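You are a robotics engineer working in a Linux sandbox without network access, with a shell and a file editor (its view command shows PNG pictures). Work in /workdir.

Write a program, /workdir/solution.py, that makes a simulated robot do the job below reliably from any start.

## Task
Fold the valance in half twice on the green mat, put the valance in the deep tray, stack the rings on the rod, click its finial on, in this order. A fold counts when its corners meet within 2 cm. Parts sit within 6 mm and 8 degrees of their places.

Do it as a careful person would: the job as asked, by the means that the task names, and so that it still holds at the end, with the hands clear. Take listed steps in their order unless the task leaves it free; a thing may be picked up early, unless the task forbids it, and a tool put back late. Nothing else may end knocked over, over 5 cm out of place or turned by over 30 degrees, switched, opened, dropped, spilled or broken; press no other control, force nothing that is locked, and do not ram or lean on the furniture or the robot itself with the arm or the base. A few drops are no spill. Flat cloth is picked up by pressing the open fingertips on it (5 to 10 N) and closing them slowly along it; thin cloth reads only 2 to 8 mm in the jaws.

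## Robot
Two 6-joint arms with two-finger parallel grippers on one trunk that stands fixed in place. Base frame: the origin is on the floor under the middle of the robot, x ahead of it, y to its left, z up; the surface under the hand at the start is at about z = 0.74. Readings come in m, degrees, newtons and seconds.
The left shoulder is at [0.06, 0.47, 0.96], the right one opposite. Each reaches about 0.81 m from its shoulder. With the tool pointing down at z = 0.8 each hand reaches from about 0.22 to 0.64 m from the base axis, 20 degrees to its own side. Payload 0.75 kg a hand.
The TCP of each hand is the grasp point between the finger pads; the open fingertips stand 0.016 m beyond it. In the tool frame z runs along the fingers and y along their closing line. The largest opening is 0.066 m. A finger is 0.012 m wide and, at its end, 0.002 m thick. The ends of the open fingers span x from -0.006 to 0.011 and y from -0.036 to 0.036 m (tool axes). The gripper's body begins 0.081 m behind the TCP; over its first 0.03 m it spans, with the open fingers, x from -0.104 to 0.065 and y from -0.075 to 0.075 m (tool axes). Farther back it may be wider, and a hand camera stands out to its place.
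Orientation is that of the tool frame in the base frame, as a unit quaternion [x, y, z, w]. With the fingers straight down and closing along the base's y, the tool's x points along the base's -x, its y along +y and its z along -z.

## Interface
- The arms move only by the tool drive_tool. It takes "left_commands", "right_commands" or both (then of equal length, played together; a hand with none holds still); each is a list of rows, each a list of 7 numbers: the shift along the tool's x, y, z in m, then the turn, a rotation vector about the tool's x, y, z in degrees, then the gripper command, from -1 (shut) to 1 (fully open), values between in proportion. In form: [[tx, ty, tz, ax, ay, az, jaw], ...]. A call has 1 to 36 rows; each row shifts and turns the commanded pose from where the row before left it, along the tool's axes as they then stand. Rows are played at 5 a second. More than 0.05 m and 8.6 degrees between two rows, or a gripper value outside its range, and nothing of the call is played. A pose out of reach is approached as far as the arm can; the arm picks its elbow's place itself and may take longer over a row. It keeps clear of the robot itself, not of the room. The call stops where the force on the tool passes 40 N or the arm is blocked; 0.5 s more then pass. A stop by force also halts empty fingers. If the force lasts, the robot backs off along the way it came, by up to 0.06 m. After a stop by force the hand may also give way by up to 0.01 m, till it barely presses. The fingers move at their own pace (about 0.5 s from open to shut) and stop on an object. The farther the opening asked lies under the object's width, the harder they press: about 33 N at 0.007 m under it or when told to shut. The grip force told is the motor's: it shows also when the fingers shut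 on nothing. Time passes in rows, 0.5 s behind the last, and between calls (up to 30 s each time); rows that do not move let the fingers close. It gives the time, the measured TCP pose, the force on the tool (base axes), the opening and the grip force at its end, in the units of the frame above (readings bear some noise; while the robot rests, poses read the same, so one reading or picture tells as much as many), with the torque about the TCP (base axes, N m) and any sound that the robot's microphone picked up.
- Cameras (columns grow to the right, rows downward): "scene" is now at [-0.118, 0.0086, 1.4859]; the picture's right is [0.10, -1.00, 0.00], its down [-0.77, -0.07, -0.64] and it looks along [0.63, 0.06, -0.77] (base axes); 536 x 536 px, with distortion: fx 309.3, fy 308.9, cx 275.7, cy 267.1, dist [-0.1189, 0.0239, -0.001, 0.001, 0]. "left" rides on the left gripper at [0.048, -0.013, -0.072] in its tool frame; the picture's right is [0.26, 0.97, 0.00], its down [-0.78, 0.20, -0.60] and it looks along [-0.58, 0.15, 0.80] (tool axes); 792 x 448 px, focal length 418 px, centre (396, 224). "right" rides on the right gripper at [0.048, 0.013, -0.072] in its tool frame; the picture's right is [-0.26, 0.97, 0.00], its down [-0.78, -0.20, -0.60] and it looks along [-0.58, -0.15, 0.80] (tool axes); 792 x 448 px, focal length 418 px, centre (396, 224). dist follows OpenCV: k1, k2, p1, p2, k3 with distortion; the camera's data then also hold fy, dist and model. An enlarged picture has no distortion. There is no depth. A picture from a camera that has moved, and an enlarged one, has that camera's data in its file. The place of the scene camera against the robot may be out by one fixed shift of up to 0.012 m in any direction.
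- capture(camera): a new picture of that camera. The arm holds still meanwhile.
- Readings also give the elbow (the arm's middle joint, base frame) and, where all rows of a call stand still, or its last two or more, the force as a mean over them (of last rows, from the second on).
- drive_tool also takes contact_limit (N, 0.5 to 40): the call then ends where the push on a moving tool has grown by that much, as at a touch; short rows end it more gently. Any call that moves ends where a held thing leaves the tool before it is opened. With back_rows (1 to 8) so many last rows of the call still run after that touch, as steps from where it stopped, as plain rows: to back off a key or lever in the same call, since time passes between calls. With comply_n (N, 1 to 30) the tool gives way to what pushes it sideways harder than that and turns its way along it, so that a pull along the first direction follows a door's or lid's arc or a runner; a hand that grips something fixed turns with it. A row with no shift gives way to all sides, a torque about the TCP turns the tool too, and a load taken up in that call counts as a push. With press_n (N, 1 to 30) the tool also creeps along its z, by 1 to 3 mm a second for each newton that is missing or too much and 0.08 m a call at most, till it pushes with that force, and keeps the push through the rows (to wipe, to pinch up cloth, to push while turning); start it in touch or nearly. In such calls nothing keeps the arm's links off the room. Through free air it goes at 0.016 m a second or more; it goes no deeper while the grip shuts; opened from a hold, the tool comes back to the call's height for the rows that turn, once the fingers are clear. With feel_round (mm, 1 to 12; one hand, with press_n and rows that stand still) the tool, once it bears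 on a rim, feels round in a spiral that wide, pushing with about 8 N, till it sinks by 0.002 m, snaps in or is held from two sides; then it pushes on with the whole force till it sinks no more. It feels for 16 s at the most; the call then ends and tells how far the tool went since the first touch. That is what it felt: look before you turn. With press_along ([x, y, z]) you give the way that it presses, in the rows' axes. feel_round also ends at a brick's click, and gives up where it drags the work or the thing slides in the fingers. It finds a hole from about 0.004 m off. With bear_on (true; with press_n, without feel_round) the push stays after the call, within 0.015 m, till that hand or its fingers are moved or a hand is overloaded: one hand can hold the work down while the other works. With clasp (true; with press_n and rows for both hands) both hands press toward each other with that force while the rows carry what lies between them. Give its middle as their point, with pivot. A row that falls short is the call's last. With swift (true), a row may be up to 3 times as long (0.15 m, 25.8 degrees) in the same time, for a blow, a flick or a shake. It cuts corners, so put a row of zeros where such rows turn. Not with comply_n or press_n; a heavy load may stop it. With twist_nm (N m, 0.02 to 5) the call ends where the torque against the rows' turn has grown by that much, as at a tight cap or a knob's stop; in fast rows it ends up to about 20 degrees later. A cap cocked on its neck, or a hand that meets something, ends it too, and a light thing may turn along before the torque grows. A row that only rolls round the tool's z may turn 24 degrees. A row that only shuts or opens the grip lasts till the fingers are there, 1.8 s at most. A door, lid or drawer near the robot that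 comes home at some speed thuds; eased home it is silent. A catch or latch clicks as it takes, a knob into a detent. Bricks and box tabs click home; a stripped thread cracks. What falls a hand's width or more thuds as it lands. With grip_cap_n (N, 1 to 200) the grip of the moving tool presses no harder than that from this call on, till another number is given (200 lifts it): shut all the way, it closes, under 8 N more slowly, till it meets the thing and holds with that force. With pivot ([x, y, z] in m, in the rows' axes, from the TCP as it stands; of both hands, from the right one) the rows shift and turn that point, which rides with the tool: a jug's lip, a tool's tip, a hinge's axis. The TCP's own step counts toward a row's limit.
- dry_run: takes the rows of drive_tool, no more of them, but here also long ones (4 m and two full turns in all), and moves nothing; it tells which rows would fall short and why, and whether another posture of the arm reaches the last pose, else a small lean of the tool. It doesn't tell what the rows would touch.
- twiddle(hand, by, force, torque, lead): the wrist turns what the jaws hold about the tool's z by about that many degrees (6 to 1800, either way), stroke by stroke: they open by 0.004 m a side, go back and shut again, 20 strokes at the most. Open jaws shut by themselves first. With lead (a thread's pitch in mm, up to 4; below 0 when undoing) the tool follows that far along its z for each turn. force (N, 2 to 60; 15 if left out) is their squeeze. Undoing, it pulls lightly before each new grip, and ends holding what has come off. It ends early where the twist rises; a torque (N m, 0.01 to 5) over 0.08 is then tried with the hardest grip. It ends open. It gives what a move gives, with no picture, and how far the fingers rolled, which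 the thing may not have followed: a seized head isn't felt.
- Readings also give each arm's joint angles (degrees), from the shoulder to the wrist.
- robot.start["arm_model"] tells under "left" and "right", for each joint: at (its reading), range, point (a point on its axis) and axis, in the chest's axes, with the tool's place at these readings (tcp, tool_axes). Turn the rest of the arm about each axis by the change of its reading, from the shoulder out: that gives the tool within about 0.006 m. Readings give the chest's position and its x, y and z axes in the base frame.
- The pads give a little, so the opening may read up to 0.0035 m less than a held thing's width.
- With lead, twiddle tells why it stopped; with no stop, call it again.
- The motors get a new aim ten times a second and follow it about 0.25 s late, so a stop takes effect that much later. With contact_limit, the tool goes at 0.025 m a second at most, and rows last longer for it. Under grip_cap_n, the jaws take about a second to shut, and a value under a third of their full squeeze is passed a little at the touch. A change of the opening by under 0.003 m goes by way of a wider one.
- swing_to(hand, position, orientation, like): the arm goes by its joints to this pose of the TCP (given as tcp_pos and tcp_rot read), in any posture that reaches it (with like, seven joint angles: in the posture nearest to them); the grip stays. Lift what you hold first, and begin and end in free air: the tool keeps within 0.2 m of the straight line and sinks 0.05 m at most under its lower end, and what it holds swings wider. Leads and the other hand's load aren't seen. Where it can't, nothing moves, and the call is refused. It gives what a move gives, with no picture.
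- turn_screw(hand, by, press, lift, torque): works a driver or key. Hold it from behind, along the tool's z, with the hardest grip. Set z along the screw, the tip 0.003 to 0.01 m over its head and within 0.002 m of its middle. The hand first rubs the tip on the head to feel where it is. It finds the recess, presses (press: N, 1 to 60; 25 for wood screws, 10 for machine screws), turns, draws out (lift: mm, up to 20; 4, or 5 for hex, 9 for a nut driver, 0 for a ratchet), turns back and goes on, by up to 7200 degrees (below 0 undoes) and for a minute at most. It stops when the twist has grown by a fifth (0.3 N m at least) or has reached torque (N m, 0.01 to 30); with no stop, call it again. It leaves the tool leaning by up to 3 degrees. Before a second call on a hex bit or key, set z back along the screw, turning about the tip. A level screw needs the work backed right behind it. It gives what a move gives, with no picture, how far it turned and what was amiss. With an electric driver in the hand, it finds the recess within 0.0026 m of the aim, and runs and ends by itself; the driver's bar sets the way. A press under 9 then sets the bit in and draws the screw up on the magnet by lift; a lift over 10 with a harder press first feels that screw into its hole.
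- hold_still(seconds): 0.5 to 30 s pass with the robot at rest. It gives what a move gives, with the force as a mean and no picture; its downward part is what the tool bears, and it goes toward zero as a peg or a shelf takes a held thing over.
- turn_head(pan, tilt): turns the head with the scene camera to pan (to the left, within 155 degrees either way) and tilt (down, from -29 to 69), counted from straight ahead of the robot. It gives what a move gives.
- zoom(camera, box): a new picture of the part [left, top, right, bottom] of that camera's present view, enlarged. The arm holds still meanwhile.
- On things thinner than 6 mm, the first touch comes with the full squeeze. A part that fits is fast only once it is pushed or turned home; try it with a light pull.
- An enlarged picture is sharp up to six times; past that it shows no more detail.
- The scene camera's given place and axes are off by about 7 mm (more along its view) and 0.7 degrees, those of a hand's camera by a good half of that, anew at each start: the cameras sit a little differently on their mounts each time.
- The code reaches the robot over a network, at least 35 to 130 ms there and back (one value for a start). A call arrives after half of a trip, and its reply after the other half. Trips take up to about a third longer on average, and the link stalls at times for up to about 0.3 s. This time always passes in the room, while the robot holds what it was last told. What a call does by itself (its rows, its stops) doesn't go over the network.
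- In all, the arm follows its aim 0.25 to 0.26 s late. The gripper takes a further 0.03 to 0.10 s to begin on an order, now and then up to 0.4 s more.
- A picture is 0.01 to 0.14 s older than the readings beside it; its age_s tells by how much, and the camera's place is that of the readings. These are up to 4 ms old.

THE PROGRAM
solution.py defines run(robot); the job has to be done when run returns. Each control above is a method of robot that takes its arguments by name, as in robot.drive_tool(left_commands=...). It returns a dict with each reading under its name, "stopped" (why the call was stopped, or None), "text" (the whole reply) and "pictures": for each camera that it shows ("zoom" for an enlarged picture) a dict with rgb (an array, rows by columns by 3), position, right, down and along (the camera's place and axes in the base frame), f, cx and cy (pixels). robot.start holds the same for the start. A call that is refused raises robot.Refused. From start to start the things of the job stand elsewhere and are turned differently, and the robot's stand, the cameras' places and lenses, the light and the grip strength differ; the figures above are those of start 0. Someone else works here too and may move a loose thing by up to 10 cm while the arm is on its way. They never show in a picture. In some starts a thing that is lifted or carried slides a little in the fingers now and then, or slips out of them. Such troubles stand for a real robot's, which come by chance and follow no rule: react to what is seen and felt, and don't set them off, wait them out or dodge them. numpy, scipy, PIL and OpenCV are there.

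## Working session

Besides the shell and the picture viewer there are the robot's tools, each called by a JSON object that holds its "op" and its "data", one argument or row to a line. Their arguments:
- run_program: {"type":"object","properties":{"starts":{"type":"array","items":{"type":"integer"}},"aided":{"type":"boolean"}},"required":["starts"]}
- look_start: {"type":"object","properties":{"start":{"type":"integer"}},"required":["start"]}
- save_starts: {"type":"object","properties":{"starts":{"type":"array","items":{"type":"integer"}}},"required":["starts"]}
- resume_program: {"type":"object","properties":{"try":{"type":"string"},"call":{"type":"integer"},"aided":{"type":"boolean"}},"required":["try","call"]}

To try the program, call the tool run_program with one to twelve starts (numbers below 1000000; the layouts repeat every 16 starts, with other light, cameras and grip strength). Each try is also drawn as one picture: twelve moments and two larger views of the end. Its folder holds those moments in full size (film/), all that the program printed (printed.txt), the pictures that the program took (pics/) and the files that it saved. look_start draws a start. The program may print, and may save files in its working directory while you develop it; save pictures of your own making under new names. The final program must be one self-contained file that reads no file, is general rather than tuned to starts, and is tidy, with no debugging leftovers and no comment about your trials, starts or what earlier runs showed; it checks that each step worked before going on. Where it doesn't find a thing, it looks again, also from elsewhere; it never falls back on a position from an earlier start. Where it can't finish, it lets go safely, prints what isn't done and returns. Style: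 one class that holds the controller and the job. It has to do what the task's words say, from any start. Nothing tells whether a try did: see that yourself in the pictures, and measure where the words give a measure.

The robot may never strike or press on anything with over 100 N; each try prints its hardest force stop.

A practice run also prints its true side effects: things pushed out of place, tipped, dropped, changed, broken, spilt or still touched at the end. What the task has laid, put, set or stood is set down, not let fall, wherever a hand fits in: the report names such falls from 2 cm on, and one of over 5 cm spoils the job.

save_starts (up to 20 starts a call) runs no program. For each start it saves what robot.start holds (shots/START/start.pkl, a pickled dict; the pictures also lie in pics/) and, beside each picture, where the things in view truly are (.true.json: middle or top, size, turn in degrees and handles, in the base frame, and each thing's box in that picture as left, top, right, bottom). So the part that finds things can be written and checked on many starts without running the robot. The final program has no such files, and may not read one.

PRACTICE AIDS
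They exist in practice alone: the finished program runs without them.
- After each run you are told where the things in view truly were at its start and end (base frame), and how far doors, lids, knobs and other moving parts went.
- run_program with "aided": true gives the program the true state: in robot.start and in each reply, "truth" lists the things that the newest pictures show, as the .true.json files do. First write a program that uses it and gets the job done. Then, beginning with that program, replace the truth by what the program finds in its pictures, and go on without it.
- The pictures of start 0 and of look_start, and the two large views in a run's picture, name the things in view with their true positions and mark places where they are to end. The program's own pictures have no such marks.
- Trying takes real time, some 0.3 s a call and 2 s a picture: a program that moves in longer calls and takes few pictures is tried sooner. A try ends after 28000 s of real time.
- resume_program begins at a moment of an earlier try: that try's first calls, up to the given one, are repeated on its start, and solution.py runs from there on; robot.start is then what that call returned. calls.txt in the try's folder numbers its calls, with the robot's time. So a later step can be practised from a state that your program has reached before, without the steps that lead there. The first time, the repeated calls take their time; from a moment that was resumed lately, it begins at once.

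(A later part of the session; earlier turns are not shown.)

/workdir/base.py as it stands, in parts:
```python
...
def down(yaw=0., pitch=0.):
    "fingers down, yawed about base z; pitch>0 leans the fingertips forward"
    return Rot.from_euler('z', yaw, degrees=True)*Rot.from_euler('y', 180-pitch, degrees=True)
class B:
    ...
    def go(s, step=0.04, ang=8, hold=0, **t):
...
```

View /workdir/runs/002_start0/film.png

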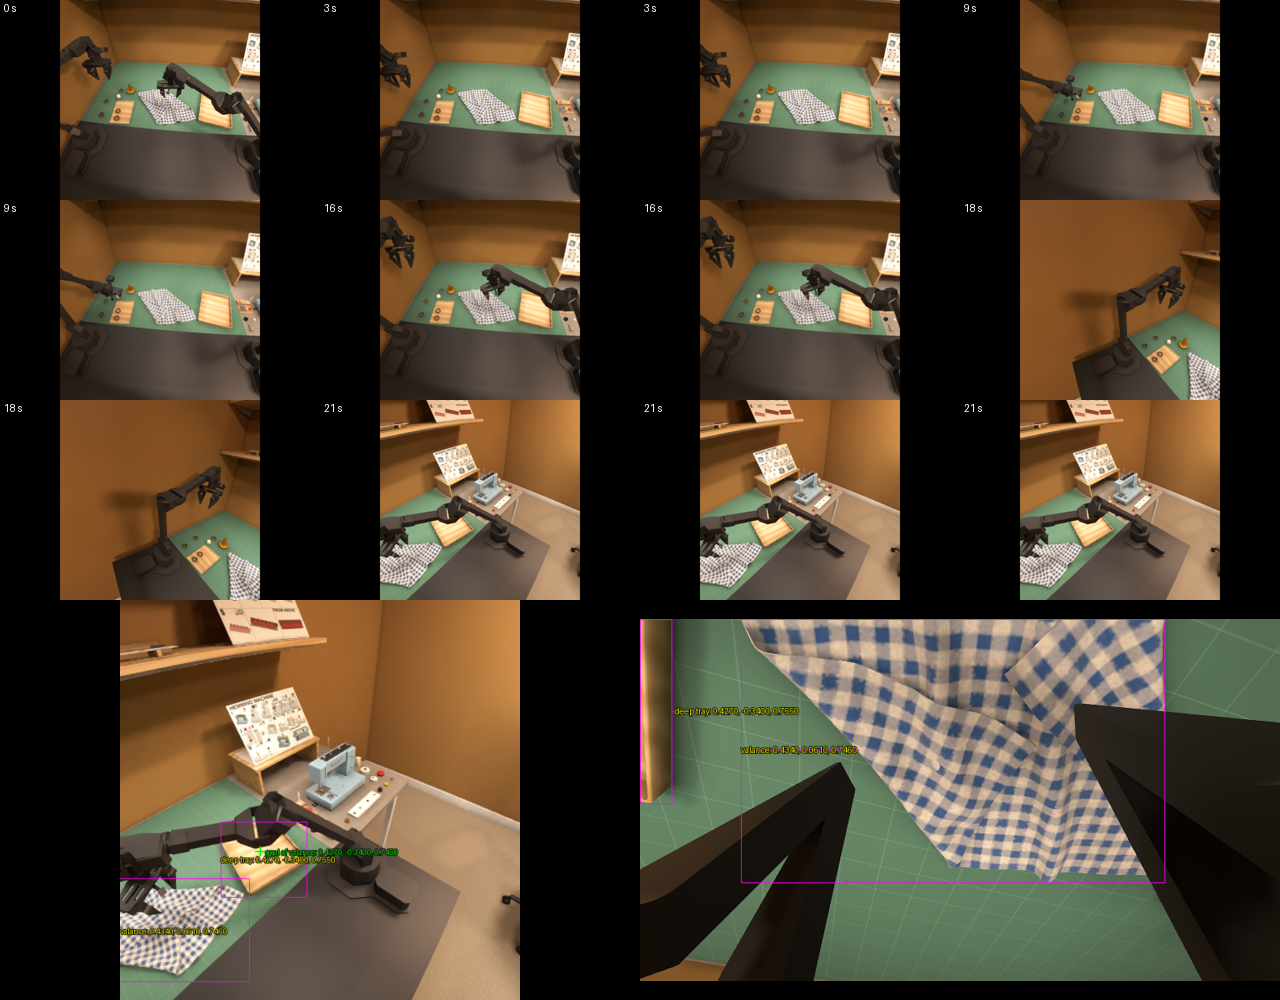

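```bash
cd /workdir/runs/002_start0/pics; python3 -c "
import cv2,numpy as np
a=[cv2.imread(f'00{i}_zoom.png') for i in range(3,9)]
print([x.shape for x in a])
a=[cv2.copyMakeBorder(x,0,536-x.shape[0],0,536-x.shape[1],0) for x in a]
cv2.imwrite('/workdir/v/z.png',np.vstack([np.hstack(a[:3]),np.hstack(a[3:])]))
a=[cv2.imread(f) for f in ('010_left.png','014_left.png')]
cv2.imwrite('/workdir/v/l.png',np.hstack(a))
"; cat 003_zoom.json; python3 -c "
import pickle
print(pickle.load(open('../l1.pkl','rb'))['text'])
print(pickle.load(open('../l1.pkl','rb')).keys())
print(pickle.load(open('../l1.pkl','rb'))['truth'])"
```

```text
[(536, 536, 3), (536, 536, 3), (536, 536, 3), (536, 536, 3), (536, 536, 3), (536, 536, 3)]
{"position": [-0.1181, 0.0086, 1.4859], "right": [0.0956, -0.9954, 0.0], "down": [-0.7683, -0.0738, -0.6359], "along": [0.6329, 0.0608, -0.7718], "f": 903.1, "cx": 224.7, "cy": 213.8, "age_s": 0.081}taken
dict_keys(['stopped', 'text', 'taken', 'truth', 'pictures'])
[{'name': 'valance', 'centre': [0.434, 0.061, 0.746], 'corners': [[0.263, 0.102, 0.751], [0.331, -0.185, 0.745], [0.615, 0.067, 0.745], [0.553, 0.305, 0.742]], 'top_z': 0.766, 'own_corners': [[0.379, 0.039, 0.742], [0.331, -0.185, 0.745], [0.425, 0.087, 0.754], [0.553, 0.305, 0.742]], 'lies_open': 0.6}, {'name': 'green mat', 'top': [0.612, 0.069, 0.74], 'size': [1.218, 0.821], 'yaw': -90.0}, {'name': 'order tray', 'top': [0.427, -0.34, 0.745], 'size': [0.23, 0.29], 'yaw': -102.0}, {'name': 'curtain ring rod', 'centre': [0.562, 0.37, 0.785], 'size': [0.08, 0.08, 0.09], 'yaw': -88.0, 'tilt': 0, 'foot_top_z': [0.74, 0.829]}, {'name': 'curtain ring', 'centre': [0.291, 0.534, 0.745], 'size': [0.042, 0.042, 0.01], 'yaw': 118.0, 'tilt': 0, 'foot_top_z': [0.74, 0.75]}, {'name': 'curtain ring', 'centre': [0.272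, 0.398, 0.75], 'size': [0.042, 0.042, 0.01], 'yaw': 27.0, 'tilt': 0, 'foot_top_z': [0.745, 0.755]}, {'name': 'curtain ring', 'centre': [0.337, 0.41, 0.75], 'size': [0.042, 0.042, 0.01], 'yaw': -87.0, 'tilt': 0, 'foot_top_z': [0.745, 0.755]}, {'name': 'curtain ring', 'centre': [0.424, 0.552, 0.745], 'size': [0.042, 0.042, 0.01], 'yaw': 167.0, 'tilt': 0, 'foot_top_z': [0.74, 0.75]}, {'name': 'curtain ring', 'centre': [0.554, 0.462, 0.745], 'size': [0.042, 0.042, 0.01], 'yaw': -69.0, 'tilt': 0, 'foot_top_z': [0.74, 0.75]}, {'name': 'ball finial', 'centre': [0.478, 0.454, 0.755], 'size': [0.034, 0.034, 0.031], 'yaw': -60.0, 'tilt': 0, 'foot_top_z': [0.74, 0.771]}, {'name': 'curtain ring tray', 'centre': [0.337, 0.375, 0.744], 'size': [0.15, 0.21, 0.009], 'yaw': -87.0, 'tilt': 0, 'foot_top_z': [0.74, 0.749]}, {'name': 'hem guide', 'centre': [0.275, -0.614, 0.748], 'size': [0.078, 0.056, 0.016], 'yaw': -90.0, 'tilt': 0, 'foot_top_z': [0.74, 0.756]}, {'name': 'bobbin case', 'centre': [0.35, -0.57, 0.747], 'size': [0.032, 0.032, 0.014], 'yaw': -90.0, 'tilt': 0, 'foot_top_z': [0.74, 0.755]}, {'name': 'deep tray', 'centre': [0.427, -0.34, 0.755], 'size': [0.24, 0.3, 0.03], 'yaw': -102.0, 'tilt': 0, 'foot_top_z': [0.74, 0.77]}, {'name': 'wound bobbin', 'centre': [0.35, -0.64, 0.746], 'size': [0.02, 0.02, 0.012], 'yaw': -90.0, 'tilt': 0, 'foot_top_z': [0.74, 0.752]}, {'name': 'bobbin cover', 'centre': [0.445, -0.575, 0.758], 'size': [0.046, 0.054, 0.012], 'yaw': -90.0, 'tilt': 0, 'foot_top_z': [0.752, 0.764]}]
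```

View /workdir/v/z.png

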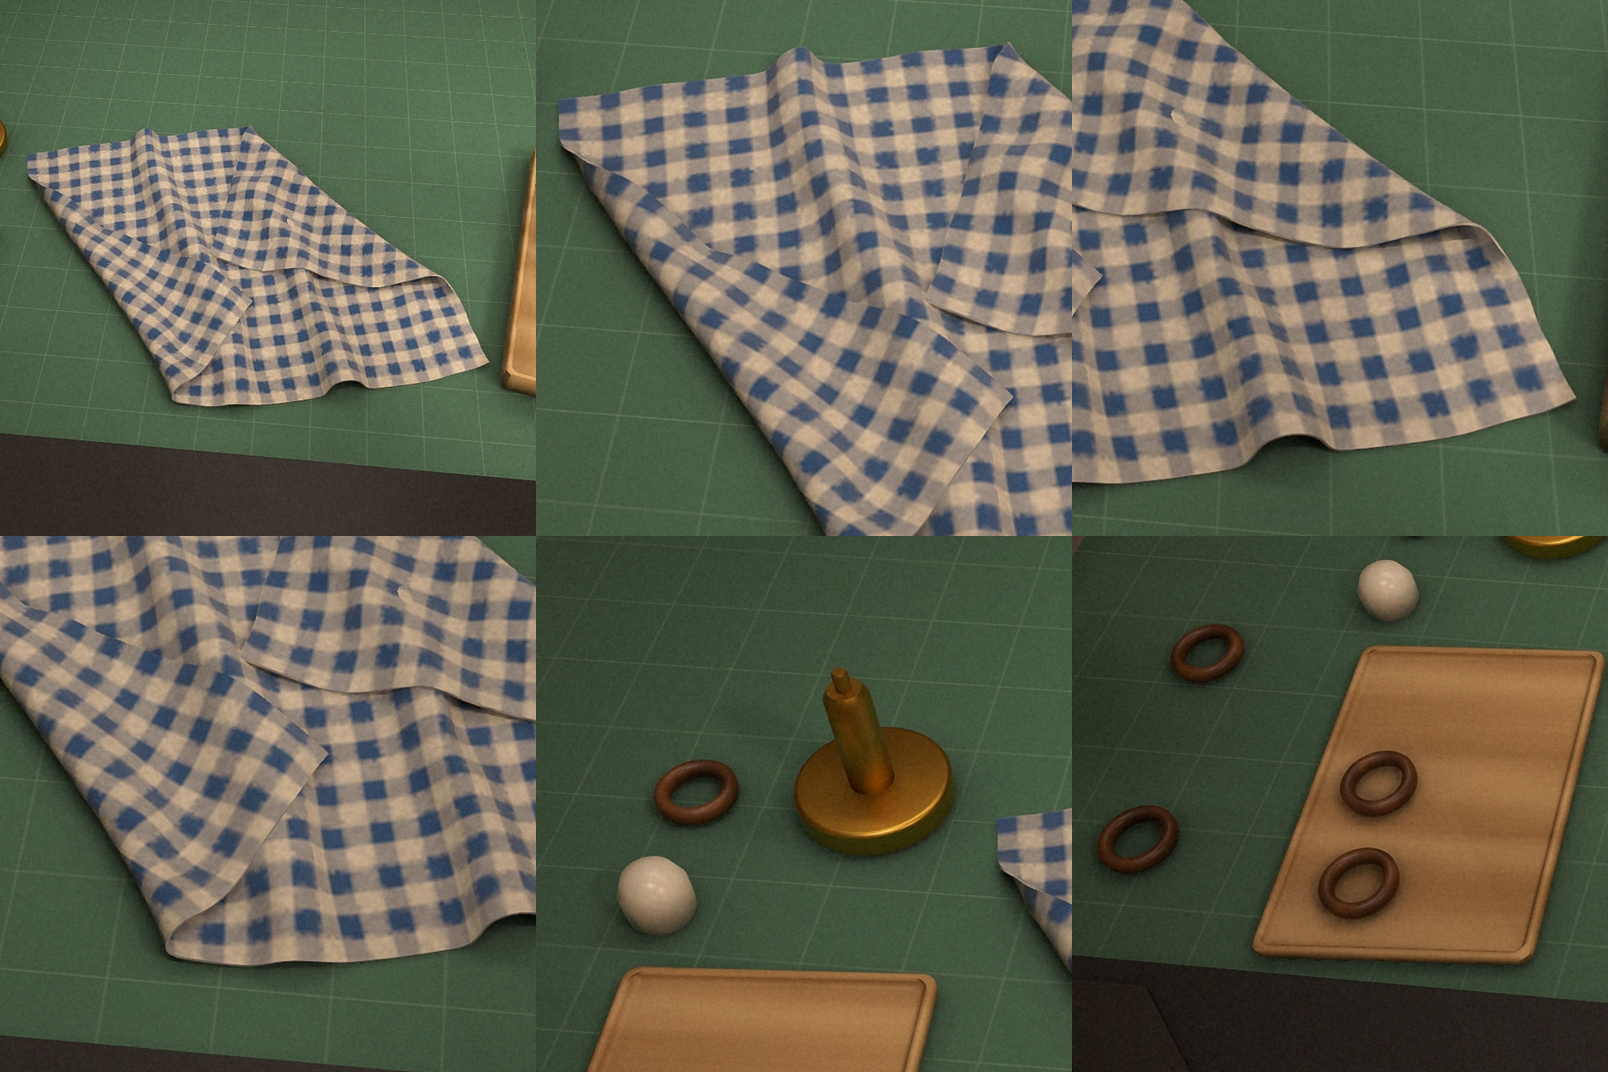

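View /workdir/v/l.png

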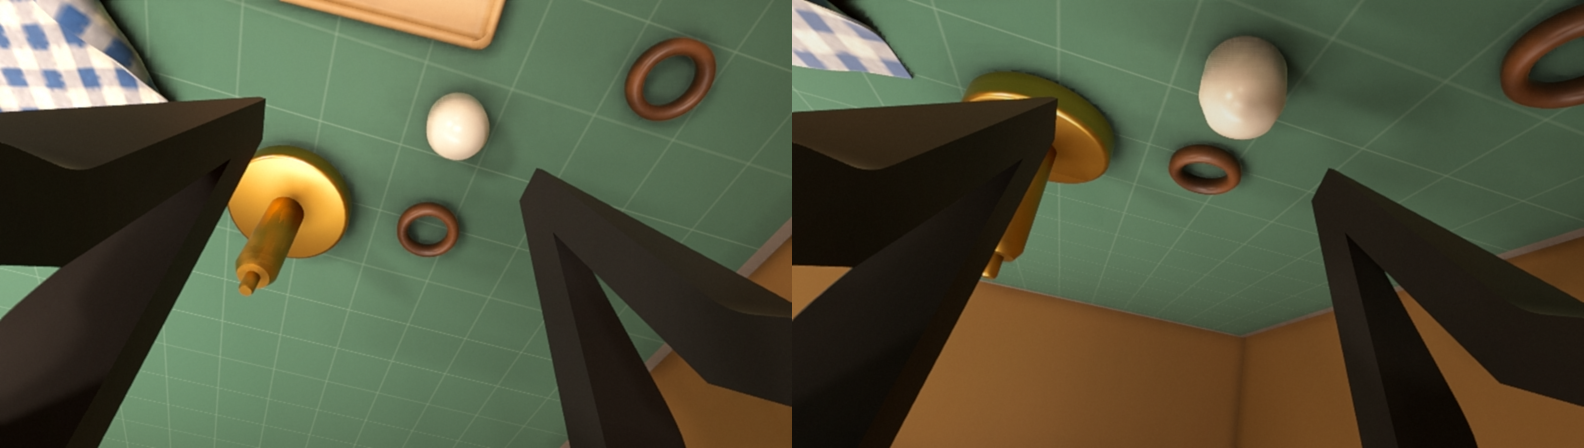

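```bash
cd /workdir; cat > tools.py <<'EOF'
import numpy as np, cv2, json, pickle, glob
from scipy.spatial.transform import Rotation as Rot
np.set_printoptions(precision=4, suppress=True, linewidth=160)
def loadpic(path):
    p=json.load(open(path.replace('.png','.json')))
    p={k:(np.array(v) if isinstance(v,list) else v) for k,v in p.items()}
    p['rgb']=cv2.imread(path)[...,::-1].copy()
    return p
def project(p,P):
    d=np.asarray(P,float)-p['position']
    z=d@p['along']; x=d@p['right']/z; y=d@p['down']/z
    if p.get('dist') is not None:
        k1,k2,p1,p2,k3=p['dist']; r=x*x+y*y; g=1+k1*r+k2*r*r+k3*r**3
        x,y=x*g+2*p1*x*y+p2*(r+2*x*x), y*g+p1*(r+2*y*y)+2*p2*x*y
    return np.stack([p['f']*x+p['cx'],p.get('fy',p['f'])*y+p['cy']],-1)
def top(p,x0,x1,y0,y1,res=0.001,z=0.74):
    X,Y=np.meshgrid(np.arange(x1,x0,-res),np.arange(y1,y0,-res),indexing='ij')
    uv=project(p,np.stack([X,Y,0*X+z],-1)).astype(np.float32)-0.5
    return cv2.remap(p['rgb'],uv[...,0],uv[...,1],cv2.INTER_CUBIC)
def save(name,rgb): cv2.imwrite('/workdir/v/'+name+'.png',rgb[...,::-1] if rgb.ndim==3 else rgb)
EOF
python3 -c "
from tools import *
p=loadpic('runs/002_start0/pics/003_zoom.png')
im=top(p,0.15,0.8,-0.3,0.45,0.00075,0.745)
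def px(P): return (int((0.45-P[1])/0.00075),int((0.8-P[0])/0.00075))
for c in [[0.379, 0.039, 0.742], [0.331, -0.185, 0.745], [0.425, 0.087, 0.754], [0.553, 0.305, 0.742]]: cv2.circle(im,px(c),5,(255,0,0),2)
save('t',im)
"
```

```text
(no output)
```

View /workdir/v/t.png

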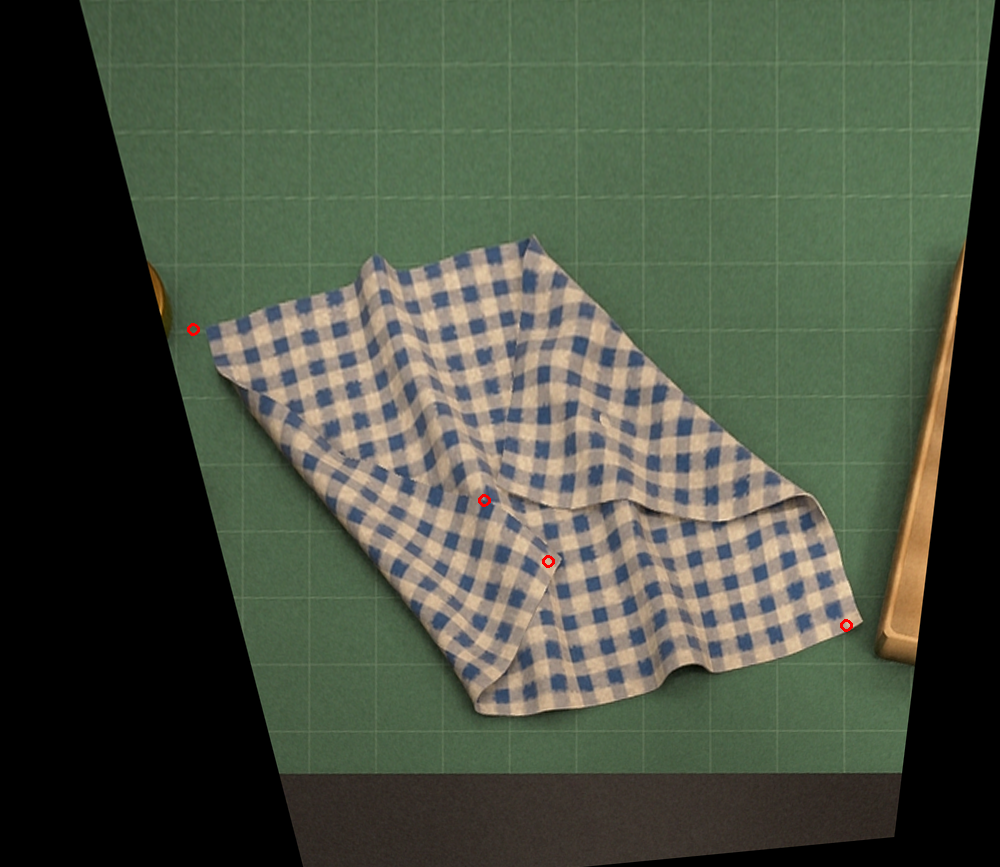

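```bash
cd /workdir; cat > grid.py <<'EOF'
from tools import *
import time
MAT_Z=0.74; GRID=0.05
def axes(p): 
    M=np.stack([p['right'],p['down'],p['along']],1); U,_,V=np.linalg.svd(M); return U@V
def norm_pts(p,uv):
    K=np.array([[p['f'],0,p['cx']],[0,p.get('fy',p['f']),p['cy']],[0,0,1.]])
    uv=np.asarray(uv,float).reshape(-1,1,2)+0.5
    d=p.get('dist'); n=cv2.undistortPoints(uv,K,np.asarray(d,float) if d is not None else None).reshape(-1,2)
    return np.c_[n,np.ones(len(n))]
def green(rgb):
    f=cv2.GaussianBlur(rgb.astype(np.float32),(0,0),1.0)+2
    return (f[...,1]>1.12*f[...,0])&(f[...,1]>1.08*f[...,2])&(f[...,1]>28)
def ridges(rgb,sigma=1.4):
    m=cv2.erode(green(rgb).astype(np.uint8),np.ones((9,9),np.uint8))>0
    m[:4]=m[-4:]=False; m[:,:4]=m[:,-4:]=False
    g=np.log(rgb.astype(np.float32).sum(2)+30); g=cv2.GaussianBlur(g,(0,0),sigma)
    gy,gx=np.gradient(g); gxy,gxx=np.gradient(gx); gyy=np.gradient(gy,axis=0)
    a,b=(gxx-gyy)/2,gxy
    lam=(gxx+gyy)/2-np.hypot(a,b)
    w=np.hypot(a,b)*m*(lam<0)
    th=0.5*np.arctan2(-cv2.GaussianBlur(b*w,(0,0),3),-cv2.GaussianBlur(a*w,(0,0),3))
    nx,ny=np.cos(th),np.sin(th)
    cur=gxx*nx*nx+2*gxy*nx*ny+gyy*ny*ny
    t=-(gx*nx+gy*ny)/np.minimum(cur,-1e-9)
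    if m.sum()<500: return np.zeros((0,2)),np.zeros((0,2))
    noise=np.median(np.abs(cur[m]))
    ok=m&(cur<-3.0*noise)&(np.abs(t)<0.6)
    n,lab,st,_=cv2.connectedComponentsWithStats(ok.astype(np.uint8))
    ok&=(st[:,4]>=10)[lab]
    v,u=np.nonzero(ok)
    return np.c_[u+(t*nx)[ok],v+(t*ny)[ok]],np.c_[-ny[ok],nx[ok]]
def register(p,phase=None,verbose=False,sigma=1.4):
    uv,tg=ridges(p['rgb'],sigma)
    if len(uv)<150: return None
    r=norm_pts(p,uv); nrm=np.cross(r,norm_pts(p,uv+tg)); nrm/=np.linalg.norm(nrm,axis=1)[:,None]
    R=axes(p); c=np.array(p['position'],float)
    for s in (0.12,0.08,0.05,0.04,0.03,0.03):
        n=nrm@R.T; d=r@R.T; d/=np.linalg.norm(d,axis=1)[:,None]
        ax=(np.abs(n[:,1])<np.abs(n[:,0])).astype(int); e=np.eye(3)[ax]
        res=(n*e).sum(1); w=(d[:,2]<-0.3)/(1+(res/s)**2)**2
        J=np.cross(n,e); R=Rot.from_rotvec(-np.linalg.solve(J.T@(J*w[:,None])+0.3*np.eye(3),J.T@(w*res))).as_matrix()@R
    R1=R.copy()
    keep=w>0.2; r=r[keep]; k=1-ax[keep]; idx=np.arange(len(r))
    if min((k==0).sum(),(k==1).sum())<40: return None
    d=r@R.T; t=(d[:,:2]/-d[:,2:])[idx,k]; h0=c[2]-MAT_Z
    near=np.exp(-(np.linalg.norm(d[:,:2]/d[:,2:],axis=1)/1.3)**2)
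    best=None
    for h in h0+np.arange(-0.03,0.03,0.001):
        z=near*np.exp(2j*np.pi*h*t/GRID); s=[z[k==i].sum() for i in (0,1)]
        q=abs(s[0])+abs(s[1])
        if best is None or q>best[0]: best=(q,h,np.angle(s)/2/np.pi*GRID)
    x=np.array([*-best[2],best[1]])
    for s in (0.008,0.006,0.004,0.002,0.0015,0.001,0.001):
        d=r@R.T; t=d[:,:2]/-d[:,2:]; pos=(x[:2]+x[2]*t)[idx,k]
        res=(pos+GRID/2)%GRID-GRID/2
        px=x[2]*np.sqrt(1+(t**2).sum(1))*np.sqrt(1+t[idx,k]**2)/p['f']
        sc=np.maximum(s,px*s/0.001*0.7)
        w=1/(1+(res/sc)**2)**2/px**2
        e=np.eye(3)[k]; gd=x[2]*(e+np.outer(t[idx,k],[0,0,1]))/-d[:,2:]
        J=np.c_[np.cross(d,gd),e[:,:2],t[idx,k]]
        H=J.T@(J*w[:,None]); st=-np.linalg.solve(H+np.diag([1e3]*3+[1e3]*3),J.T@(w*res))
        R=Rot.from_rotvec(st[:3]).as_matrix()@R; x+=st[3:]
    inl=np.abs(res)<1.2*px
    sd=np.sqrt(np.diag(np.linalg.inv(H)))
    ph=(c[:2]-x[:2]) if phase is None else np.array(phase)
    pos=np.array([*(c[:2]+(x[:2]+ph-c[:2]+GRID/2)%GRID-GRID/2),MAT_Z+x[2]])
    q=dict(p); q.update(position=pos,right=R[:,0],down=R[:,1],along=R[:,2],phase=ph%GRID,n=len(r),inl=inl.mean(),rms=np.sqrt(np.mean((res/px)[inl]**2)),sd=sd,
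        drot=np.degrees(Rot.from_matrix(R@axes(p).T).as_rotvec()),dpos=(pos-c)*1000,d1=np.degrees(Rot.from_matrix(R@R1.T).as_rotvec()),uv=uv[keep][inl])
    return q
def show(q):
    if q is None: return 'None'
    return f"n={q['n']} inl={q['inl']:.2f} rms={q['rms']:.2f} drot={q['drot'].round(2)} dpos={q['dpos'].round(1)} phase={(q['phase']*1000).round(1)} d1={q['d1'].round(1)} sd={np.degrees(q['sd'][:3]).max():.2f} {1000*q['sd'][3:].max():.1f}"
if __name__=='__main__':
    for s in range(16):
        d=pickle.load(open(f'shots/{s}/start.pkl','rb'))
        for c in ('scene','left','right'):
            t=time.time();q=register(d['pictures'][c]); print(s,c,show(q),round(time.time()-t,2))
    for f in sorted(glob.glob('runs/002_start0/pics/0*png')):
        print(f[-13:],show(register(loadpic(f))))
EOF
python3 grid.py
```

```text
0 scene None 0.05
0 left n=4006 inl=1.00 rms=0.15 drot=[-4.64  1.47 -1.47] dpos=[0.  0.  5.3] phase=[ 2.2 24.4] d1=[ 1.2  2.4 -1.1] sd=0.02 0.2 0.05
0 right n=1895 inl=1.00 rms=0.17 drot=[-1.78 -2.38  1.8 ] dpos=[ 0.   0.  -9.9] phase=[ 4.9 24.2] d1=[-0.7  1.5  0.4] sd=0.03 0.2 0.04
1 scene None 0.02
1 left n=2243 inl=1.00 rms=0.16 drot=[ 4.36  2.48 -0.2 ] dpos=[0.  0.  1.9] phase=[47.8 32.6] d1=[ 0.9  4.1 -1.1] sd=0.05 0.4 0.04
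1 right n=2153 inl=1.00 rms=0.18 drot=[-1.96 -0.49 -0.59] dpos=[ 0.   0.  -4.8] phase=[47.5 29.9] d1=[-1.1  1.3  0.4] sd=0.04 0.3 0.04
2 scene None 0.02
2 left n=3725 inl=1.00 rms=0.15 drot=[0.63 0.41 1.76] dpos=[ 0.   0.  -0.4] phase=[ 2.6 29.9] d1=[ 1.   1.1 -1.1] sd=0.03 0.2 0.04
2 right n=2014 inl=1.00 rms=0.13 drot=[-1.36 -0.07  3.51] dpos=[ 0.  -0.  -1.8] phase=[44.1 31.6] d1=[1.4 2.3 0.6] sd=0.02 0.2 0.04
3 scene None 0.02
3 left n=2547 inl=1.00 rms=0.16 drot=[ 3.23 -1.5  -1.35] dpos=[0.  0.  6.1] phase=[ 5.4 33.5] d1=[ 1.4  2.6 -1. ] sd=0.03 0.2 0.04
3 right n=1389 inl=1.00 rms=0.19 drot=[-0.6  -2.3   4.86] dpos=[ 0.  -0.  -9.3] phase=[49.9 27. ] d1=[-1.1  2.1  0.4] sd=0.03 0.3 0.03
4 scene None 0.02
4 left n=4139 inl=1.00 rms=0.15 drot=[-3.86  0.97  2.7 ] dpos=[ 0.   0.  -3.9] phase=[ 3.2 27.8] d1=[ 1.3  2.1 -1.6] sd=0.03 0.2 0.04
4 right n=2358 inl=1.00 rms=0.16 drot=[-1.27 -3.62  6.06] dpos=[ 0.   0.  -7.5] phase=[ 9.6 23.7] d1=[1.8 2.9 0.3] sd=0.02 0.2 0.04
5 scene None 0.02
5 left n=2239 inl=0.99 rms=0.21 drot=[ 0.28 -2.65 -1.46] dpos=[ 0.  0. -3.] phase=[ 3.4 27.8] d1=[ 1.   3.1 -0.7] sd=0.05 0.4 0.04
5 right n=2323 inl=1.00 rms=0.17 drot=[ 3.09 -0.   -5.22] dpos=[ 0.   0.  -0.3] phase=[ 6.5 20.6] d1=[-1.6  1.   1. ] sd=0.03 0.2 0.04
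6 scene None 0.02
6 left n=2342 inl=1.00 rms=0.19 drot=[-3.05 -0.07  3.39] dpos=[0.  0.  2.7] phase=[49.5 30.8] d1=[ 0.5  1.2 -1.3] sd=0.04 0.3 0.04
6 right n=2328 inl=1.00 rms=0.14 drot=[-1.21 -2.02  3.05] dpos=[0.  0.  1.2] phase=[ 4.9 29. ] d1=[0.5 2.6 0.7] sd=0.02 0.1 0.04
7 scene None 0.02
7 left None 0.02
7 right n=1995 inl=1.00 rms=0.16 drot=[ 2.83  4.39 -3.52] dpos=[0.  0.  3.5] phase=[40.4 31.2] d1=[-0.8  1.4  0.9] sd=0.03 0.2 0.04
8 scene None 0.02
8 left n=3721 inl=1.00 rms=0.13 drot=[ 3.3  -0.08  1.41] dpos=[ 0.   0.  -4.4] phase=[ 1.  29.2] d1=[ 0.9  2.3 -1.3] sd=0.03 0.2 0.04
8 right n=2573 inl=1.00 rms=0.14 drot=[ 0.77  0.21 -3.58] dpos=[0.  0.  0.8] phase=[ 2.4 27.4] d1=[-1.7  1.3  1. ] sd=0.03 0.3 0.04
9 scene None 0.02
9 left n=3462 inl=1.00 rms=0.14 drot=[-0.79 -2.14 -6.11] dpos=[  0.    0.  -12.2] phase=[ 6.5 25.3] d1=[ 0.8  2.9 -0.7] sd=0.03 0.2 0.04
9 right n=1877 inl=1.00 rms=0.16 drot=[ 0.75 -0.47 -1.41] dpos=[ 0.  0. 10.] phase=[ 9.6 23. ] d1=[-0.8  1.7  1. ] sd=0.03 0.3 0.04
10 scene None 0.02
10 left n=3191 inl=1.00 rms=0.15 drot=[ 1.53 -1.57 -0.2 ] dpos=[ 0.   0.  -1.4] phase=[ 5.6 30.5] d1=[ 1.3  2.4 -1.1] sd=0.03 0.2 0.04
10 right n=2122 inl=1.00 rms=0.14 drot=[-0.9  -0.31  3.75] dpos=[0.  0.  6.7] phase=[12.1 33.1] d1=[0.5 2.3 0.6] sd=0.03 0.2 0.04
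11 scene None 0.02
11 left n=1542 inl=1.00 rms=0.23 drot=[ 2.86 -2.28  1.08] dpos=[ 0.   0.  -1.2] phase=[ 5.5 28.1] d1=[ 2.   2.4 -1.2] sd=0.05 0.4 0.04
11 right n=2110 inl=1.00 rms=0.15 drot=[-1.06 -1.41  1.16] dpos=[0.  0.  1.5] phase=[ 9.9 22. ] d1=[-0.9  1.5  0.7] sd=0.03 0.3 0.04
12 scene None 0.02
12 left n=3573 inl=1.00 rms=0.14 drot=[0.12 0.55 1.91] dpos=[0. 0. 4.] phase=[ 2.8 27.7] d1=[ 1.4  2.6 -1.3] sd=0.03 0.2 0.04
12 right n=2904 inl=1.00 rms=0.14 drot=[2.9  1.81 0.35] dpos=[ 0.   0.  -2.2] phase=[ 6.7 34.8] d1=[-0.9  2.7  1.1] sd=0.02 0.2 0.04
13 scene None 0.02
13 left n=1787 inl=0.99 rms=0.22 drot=[ 0.01 -0.15 -2.84] dpos=[ 0.   0.  -2.7] phase=[45.6 22.9] d1=[ 0.9  3.9 -1. ] sd=0.05 0.4 0.04
13 right n=2453 inl=0.98 rms=0.12 drot=[ 0.64  0.3  -1.99] dpos=[0.  0.  6.9] phase=[ 8.2 26.1] d1=[-1.4  2.5  1.1] sd=0.02 0.2 0.04
14 scene None 0.02
14 left n=4630 inl=1.00 rms=0.13 drot=[-3.18 -0.08  1.26] dpos=[ 0.   0.  -4.6] phase=[44.4 23.9] d1=[ 1.   2.  -1.3] sd=0.02 0.2 0.05
14 right n=1768 inl=1.00 rms=0.19 drot=[-3.66 -0.79 -1.38] dpos=[0.  0.  1.6] phase=[ 0.8 24.9] d1=[-0.1  2.1  0.8] sd=0.04 0.3 0.04
15 scene None 0.02
15 left n=3801 inl=1.00 rms=0.15 drot=[ 1.19 -1.56  0.54] dpos=[ 0.   0.  -2.9] phase=[ 1.8 28. ] d1=[ 1.3  1.9 -0.9] sd=0.02 0.2 0.04
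15 right n=1982 inl=1.00 rms=0.12 drot=[-2.04 -1.16  0.57] dpos=[ 0.   0.  -6.3] phase=[ 3.6 24.5] d1=[0.1 1.8 0.9] sd=0.04 0.3 0.03
/000_left.png n=4006 inl=1.00 rms=0.15 drot=[-4.64  1.47 -1.47] dpos=[0.  0.  5.3] phase=[ 2.2 24.4] d1=[ 1.2  2.4 -1.1] sd=0.02 0.2
000_right.png n=1895 inl=1.00 rms=0.17 drot=[-1.78 -2.38  1.8 ] dpos=[ 0.   0.  -9.9] phase=[ 4.9 24.2] d1=[-0.7  1.5  0.4] sd=0.03 0.2
000_scene.png None
002_scene.png None
/003_zoom.png n=1750 inl=0.40 rms=0.56 drot=[ 1.39 -4.52  0.65] dpos=[ -0.   -0.  -43.9] phase=[ 4.8 40.8] d1=[1.9 0.7 0.3] sd=0.06 0.9
/004_zoom.png n=1114 inl=0.26 rms=0.65 drot=[-0.   -0.29 -0.04] dpos=[ 0.   0.  -8.5] phase=[ 5.1 17.9] d1=[ 0.7  4.1 -0.1] sd=0.25 3.5
/005_zoom.png n=1276 inl=0.43 rms=0.38 drot=[  6.07 -21.07   4.21] dpos=[   0.    -0.  -183.4] phase=[49.2 25.8] d1=[ 3.5 -6.3  2.2] sd=0.06 0.7
/006_zoom.png n=795 inl=1.00 rms=0.16 drot=[0.22 0.12 0.03] dpos=[ 0.   0.  -6.6] phase=[49.3 21. ] d1=[1.8 8.2 0.4] sd=0.12 1.6
/007_zoom.png n=2598 inl=0.38 rms=0.56 drot=[-3.29 -5.8  -2.84] dpos=[  0.   0. -36.] phase=[2.7 1.5] d1=[-0.8 -0.1 -1.1] sd=0.04 0.8
/008_zoom.png n=1265 inl=1.00 rms=0.24 drot=[ 0.22 -0.12  0.04] dpos=[ 0.  -0.  -9.3] phase=[ 1.7 20.6] d1=[2.1 3.7 1. ] sd=0.03 0.6
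/010_left.png n=4314 inl=1.00 rms=0.12 drot=[-4.26  0.87  0.79] dpos=[0. 0. 5.] phase=[ 1.2 24.2] d1=[ 1.3  0.8 -1. ] sd=0.02 0.1
/014_left.png n=2506 inl=1.00 rms=0.15 drot=[-1.48  0.83  2.79] dpos=[0.  0.  2.6] phase=[ 1.4 20. ] d1=[ 2.  -1.4 -0.3] sd=0.02 0.1
019_right.png n=3100 inl=0.94 rms=0.17 drot=[-1.91 -2.69  2.15] dpos=[ 0.   0.  -8.6] phase=[ 4.5 25.2] d1=[ 1.5  0.3 -0.8] sd=0.02 0.2
021_scene.png None
023_scene.png None
```

```bash
cd /workdir; cat base.py > solution.py; cat >> solution.py <<'EOF'
SH={'left':np.array([0.06,0.47,0.96]),'right':np.array([0.06,-0.47,0.96])}
def run(robot):
    b=B(robot)
    rng=np.random.default_rng(1)
    data=[]
    b.go(left=([0.25,0.45,1.0],down(0),1),right=([0.25,-0.45,1.0],down(0),1))
    for box in [[100,150,280,330],[280,150,460,330],[190,200,370,380],[60,200,240,380]]:
        robot.zoom(camera='scene',box=box)
    for i in range(16):
        t={}
        for h,sg in (('left',1),('right',-1)):
            p=np.array([rng.uniform(0.3,0.6),sg*rng.uniform(0.15,0.42),rng.uniform(0.88,0.97)])
            az=np.degrees(np.arctan2(*(p-SH[h])[1::-1])); r=np.hypot(*(p-SH[h])[:2])
            tilt=max(0,(r-0.52)*300)+rng.uniform(-5,10)
            R=down(az,tilt)*Rot.from_euler('z',az-(rng.uniform(-70,10) if h=='left' else rng.uniform(0,80)),degrees=True)
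            t[h]=(p,R,1 if i%4 else -1)
        r=b.go(hold=1,**t)
        for h in t:
            c=robot.capture(camera=h)
            data.append((h,{k:v for k,v in r.items() if k not in('pictures','truth')},c['pictures'][h],b.cmd[h][0],b.cmd[h][1].as_quat()))
    b.save('data',data); b.save('start',robot.start)
    b.go(left=([0.45,0.35,0.9],down(0),1),right=([0.45,-0.3,0.9],down(0),1))
    p=np.array([0.45,0.35,0.9])
    for d in [[1,0,0]]*6+[[-1,0,0]]*8+[[0,1,0]]*6+[[0,-1,0]]*8:
        p=p+np.array(d)*0.002
        r=b.go(left=(p,down(0),1))
    r=b.go(left=([0.42,0.42,0.86],down(0,60),1)); print(r['text'])
    r=b.go(right=([0.8,0.0,0.9],down(0,0),1)); print(r['text'])
EOF
```

```text
(no output)
```

{"op": "run_program", "data": {
  "starts": [0,9]
}}

```text
start 0: the program ran to its end; ended at 65 s after 84 calls; force stops 0; side effects: none; picture: runs/003_start0/film.png
truly, at the start (base frame, m): valance middle [0.434, 0.061, 0.746], its own corners [[0.379, 0.039, 0.742], [0.331, -0.185, 0.745], [0.425, 0.087, 0.754], [0.553, 0.305, 0.742]], 60% lying open; green mat top [0.612, 0.069, 0.74], turned -90.0 degrees; order tray top [0.427, -0.34, 0.745], turned -102.0 degrees; curtain ring rod middle [0.562, 0.37, 0.785], turned -88.0 degrees; curtain ring middle [0.291, 0.534, 0.745], turned 118.0 degrees; curtain ring middle [0.272, 0.398, 0.75], turned 27.0 degrees; curtain ring middle [0.337, 0.41, 0.75], turned -87.0 degrees; curtain ring middle [0.424, 0.552, 0.745], turned 167.0 degrees; curtain ring middle [0.554, 0.462, 0.745], turned -69.0 degrees; ball finial middle [0.478, 0.454, 0.755], turned -60.0 degrees; curtain ring tray middle [0.337, 0.375, 0.744], turned -87.0 degrees; deep tray middle [0.427, -0.34, 0.755],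 turned -102.0 degrees
truly, at the end (base frame, m): valance middle [0.434, 0.061, 0.746], its own corners [[0.379, 0.039, 0.742], [0.331, -0.185, 0.745], [0.425, 0.087, 0.754], [0.553, 0.305, 0.742]], 60% lying open; green mat top [0.612, 0.069, 0.74], turned -90.0 degrees; order tray top [0.427, -0.34, 0.745], turned -102.0 degrees; curtain ring rod middle [0.626, 0.407, 0.785], turned -96.0 degrees; curtain ring middle [0.291, 0.534, 0.745], turned 118.0 degrees; curtain ring middle [0.272, 0.398, 0.75], turned 27.0 degrees; curtain ring middle [0.337, 0.41, 0.75], turned -87.0 degrees; curtain ring middle [0.424, 0.552, 0.745], turned 167.0 degrees; curtain ring middle [0.554, 0.462, 0.745], turned -69.0 degrees; ball finial middle [0.478, 0.454, 0.755], turned -60.0 degrees; curtain ring tray middle [0.337, 0.375, 0.744], turned -87.0 degrees; deep tray middle [0.427, -0.34, 0.755], turned -102.0 degrees; thread guide post middle [0.51, -0.57, 0.766], turned -90.0 degrees; bobbin cover middle [0.445, -0.575, 0.758], turned -90.0 degrees
.8 -3.5] [ 0.3438  0.6875 -0.2292] F [-0.2, 0.8, -1.0] gap 0.0659 None []
t=60.8 real=0.8 left cmd [0.446 0.348 0.9  ] err [-0.9  2.2 -2.7] [ 0.2292  0.6875 -0.2292] F [-0.7, 0.5, -0.4] gap 0.0659 None []
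t=61.6 real=0.7 left cmd [0.446 0.346 0.9  ] err [-0.6  1.9 -2.2] [ 0.2292  0.4584 -0.2292] F [-1.6, 0.2, 0.0] gap 0.0659 None []
t=63.5 real=1.5 left cmd [0.42 0.42 0.86] err [ 11.1 -27.9  13.2] [-0.0576 20.8465  0.0998] F [1.1, 0.1, -0.3] gap 0.0659 None []
t: 63.5
left_tcp_pos: [0.4311, 0.3921, 0.8732]
left_tcp_rot: [-0.001, 0.942, 0.0, 0.335]
left_contact_force: [1.1, 0.1, -0.3]
left_ft_torque: [0.04, 0.01, -0.02]
left_finger_gap: 0.0659
left_grasp_force: 0.1
left_joint angles: [17.7, 1.1, 0.0, 139.2, -80.5, 11.3, 94.2]
left_elbow: [0.1221, 0.4499, 1.2589]
left hand out of reach, approached as far as the arm can: row 6 (row 6: the arm can't take that pose from this posture; short by 0.009 m and 6.0 degrees)
right_tcp_pos: [0.4461, -0.297, 0.8961]
right_tcp_rot: [-0.002, 1.0, 0.007, -0.004]
right_contact_force: [1.0, 0.7, -0.3]
right_ft_torque: [0.0, 0.02, 0.02]
right_finger_gap: 0.0659
right_grasp_force: 0.1
right_joint angles: [23.7, 18.8, 0.0, 96.7, 1.0, 64.7, 22.9]
right_elbow: [0.2, -0.4082, 1.2252]
left joints allow a turn about the tool's z of: [270.0, -80.0]
chest position: [-0.0001, -0.0001, 0.9598]
chest axes: [[1.0, 0.0, 0.0], [0.0, 1.0, 0.0], [0.0, 0.0, 1.0]]
head pan, tilt: [5.5, 50.5]
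t=65.4 real=2.4 right cmd [0.8 0.  0.9] err [-221.3 -190.8    0.7] [ 0.9167  0.3438 -0.1146] F [-1.9, -1.1, 0.9] gap 0.0659 None []
t: 65.4
left_tcp_pos: [0.4312, 0.3921, 0.8734]
left_tcp_rot: [0.002, 0.942, 0.001, 0.336]
left_contact_force: [0.6, -0.1, 0.0]
left_ft_torque: [0.03, -0.02, 0.02]
left_finger_gap: 0.0659
left_grasp_force: 0.0
left_joint angles: [17.6, 1.1, 0.0, 139.2, -81.2, 11.2, 94.6]
left_elbow: [0.1221, 0.4499, 1.2589]
right_tcp_pos: [0.5787, -0.1908, 0.9007]
right_tcp_rot: [0.001, 1.0, 0.008, -0.003]
right_contact_force: [-1.9, -1.1, 0.9]
right_ft_torque: [0.03, -0.01, 0.02]
right_finger_gap: 0.0659
right_grasp_force: 0.1
right_joint angles: [27.9, 63.2, 0.0, 15.6, 1.0, 101.1, 28.2]
right_elbow: [0.32, -0.332, 1.042]
right hand out of reach, approached as far as the arm can: row 5 (row 5: the arm is stretched; short by 0.021 m and 0.0 degrees)
right joints allow a turn about the tool's z of: [140.0, -200.0]
chest position: [-0.0001, -0.0001, 0.9598]
chest axes: [[1.0, 0.0, 0.0], [0.0, 1.0, 0.0], [0.0, 0.0, 1.0]]
head pan, tilt: [5.5, 50.5]

start 9: the program ran to its end; ended at 68 s after 84 calls; force stops 0; side effects: none; picture: runs/003_start9/film.png
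truly, at the start (base frame, m): valance middle [0.434, 0.012, 0.746], its own corners [[0.379, -0.011, 0.742], [0.331, -0.234, 0.745], [0.425, 0.038, 0.754], [0.553, 0.255, 0.742]], 60% lying open; green mat top [0.612, 0.019, 0.74], turned -90.0 degrees; order tray top [0.433, -0.38, 0.745], turned -98.0 degrees; curtain ring rod middle [0.514, 0.314, 0.785], turned -89.0 degrees; curtain ring middle [0.412, 0.452, 0.745], turned -120.0 degrees; curtain ring middle [0.328, 0.283, 0.75], turned 123.0 degrees; curtain ring middle [0.358, 0.569, 0.745], turned 171.0 degrees; curtain ring middle [0.52, 0.408, 0.745], turned -6.0 degrees; curtain ring middle [0.613, 0.26, 0.745], turned -108.0 degrees; ball finial middle [0.257, 0.308, 0.76], turned -91.0 degrees; curtain ring tray middle [0.341, 0.322, 0.744], turned -94.0 degrees; deep tray middle [0.433, -0.38, 0.755], turned -98.0 degrees
truly, at the end (base frame, m): valance middle [0.434, 0.012, 0.746], its own corners [[0.379, -0.011, 0.742], [0.331, -0.234, 0.745], [0.425, 0.038, 0.754], [0.553, 0.255, 0.742]], 60% lying open; green mat top [0.612, 0.019, 0.74], turned -90.0 degrees; order tray top [0.433, -0.38, 0.745], turned -98.0 degrees; curtain ring rod middle [0.514, 0.314, 0.785], turned -89.0 degrees; curtain ring middle [0.412, 0.452, 0.745], turned -120.0 degrees; curtain ring middle [0.328, 0.283, 0.75], turned 123.0 degrees; curtain ring middle [0.358, 0.569, 0.745], turned 171.0 degrees; curtain ring middle [0.52, 0.408, 0.745], turned -6.0 degrees; curtain ring middle [0.613, 0.26, 0.745], turned -108.0 degrees; ball finial middle [0.257, 0.308, 0.76], turned -91.0 degrees; curtain ring tray middle [0.341, 0.322, 0.744], turned -94.0 degrees; deep tray middle [0.433, -0.38, 0.755], turned -98.0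 degrees
rr [-0.7  2.4 -3.1] [ 0.2292  0.4584 -0.2292] F [-0.8, 1.0, -0.1] gap 0.0659 None []
t=63.4 real=1.0 left cmd [0.446 0.348 0.9  ] err [-1.4  2.  -3. ] [ 0.2292  0.4584 -0.2292] F [-0.6, 1.5, -0.9] gap 0.0659 None []
t=64.2 real=1.0 left cmd [0.446 0.346 0.9  ] err [-0.8  2.7 -2. ] [ 0.2292  0.3438 -0.2292] F [-2.5, 0.5, -0.8] gap 0.0659 None []
t=66.2 real=2.2 left cmd [0.42 0.42 0.86] err [ 11.4 -27.4  13.4] [ 0.073  20.4841 -0.357 ] F [1.5, -0.9, 0.1] gap 0.0659 None []
t: 66.2
left_tcp_pos: [0.4314, 0.3926, 0.8734]
left_tcp_rot: [0.003, 0.941, -0.001, 0.338]
left_contact_force: [1.5, -0.9, 0.1]
left_ft_torque: [0.03, 0.0, 0.0]
left_finger_gap: 0.0659
left_grasp_force: 0.2
left_joint angles: [17.4, 1.1, 0.0, 139.4, -82.9, 10.9, 96.2]
left_elbow: [0.122, 0.45, 1.2589]
left hand out of reach, approached as far as the arm can: row 6 (row 6: the arm can't take that pose from this posture; short by 0.008 m and 6.0 degrees)
right_tcp_pos: [0.4492, -0.2969, 0.8957]
right_tcp_rot: [-0.003, 1.0, 0.004, -0.005]
right_contact_force: [1.2, 0.4, -0.8]
right_ft_torque: [0.02, -0.01, 0.04]
right_finger_gap: 0.0659
right_grasp_force: 0.0
right_joint angles: [23.6, 19.4, 0.0, 95.9, 0.8, 65.2, 23.0]
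right_elbow: [0.2029, -0.4079, 1.223]
left joints allow a turn about the tool's z of: [270.0, -80.0]
chest position: [-0.0, 0.0, 0.9601]
chest axes: [[1.0, 0.0, 0.0], [0.0, 1.0, 0.0], [0.0, 0.0, 1.0]]
head pan, tilt: [0.1, 52.7]
t=67.9 real=2.0 right cmd [0.8 0.  0.9] err [-220.9 -188.8    3.9] [ 0.9167 -0.2292  0.1146] F [-0.2, 0.0, 0.7] gap 0.0659 None []
t: 67.9
left_tcp_pos: [0.4313, 0.3928, 0.8733]
left_tcp_rot: [0.004, 0.941, -0.001, 0.338]
left_contact_force: [1.6, -0.7, -0.3]
left_ft_torque: [0.05, -0.03, 0.01]
left_finger_gap: 0.0659
left_grasp_force: 0.1
left_joint angles: [17.4, 1.1, 0.0, 139.4, -83.2, 10.8, 96.2]
left_elbow: [0.1221, 0.4511, 1.2589]
right_tcp_pos: [0.5791, -0.1888, 0.9039]
right_tcp_rot: [-0.001, 1.0, 0.008, 0.002]
right_contact_force: [-0.2, 0.0, 0.7]
right_ft_torque: [-0.02, 0.0, 0.02]
right_finger_gap: 0.0659
right_grasp_force: 0.0
right_joint angles: [28.2, 63.4, 0.0, 14.5, 0.7, 101.5, 28.2]
right_elbow: [0.32, -0.3311, 1.0409]
right hand out of reach, approached as far as the arm can: row 5 (row 5: the arm is stretched; short by 0.023 m and 0.0 degrees)
right joints allow a turn about the tool's z of: [140.0, -200.0]
chest position: [-0.0, 0.0, 0.9601]
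chest axes: [[1.0, 0.0, 0.0], [0.0, 1.0, 0.0], [0.0, 0.0, 1.0]]
head pan, tilt: [0.1, 52.7]
```

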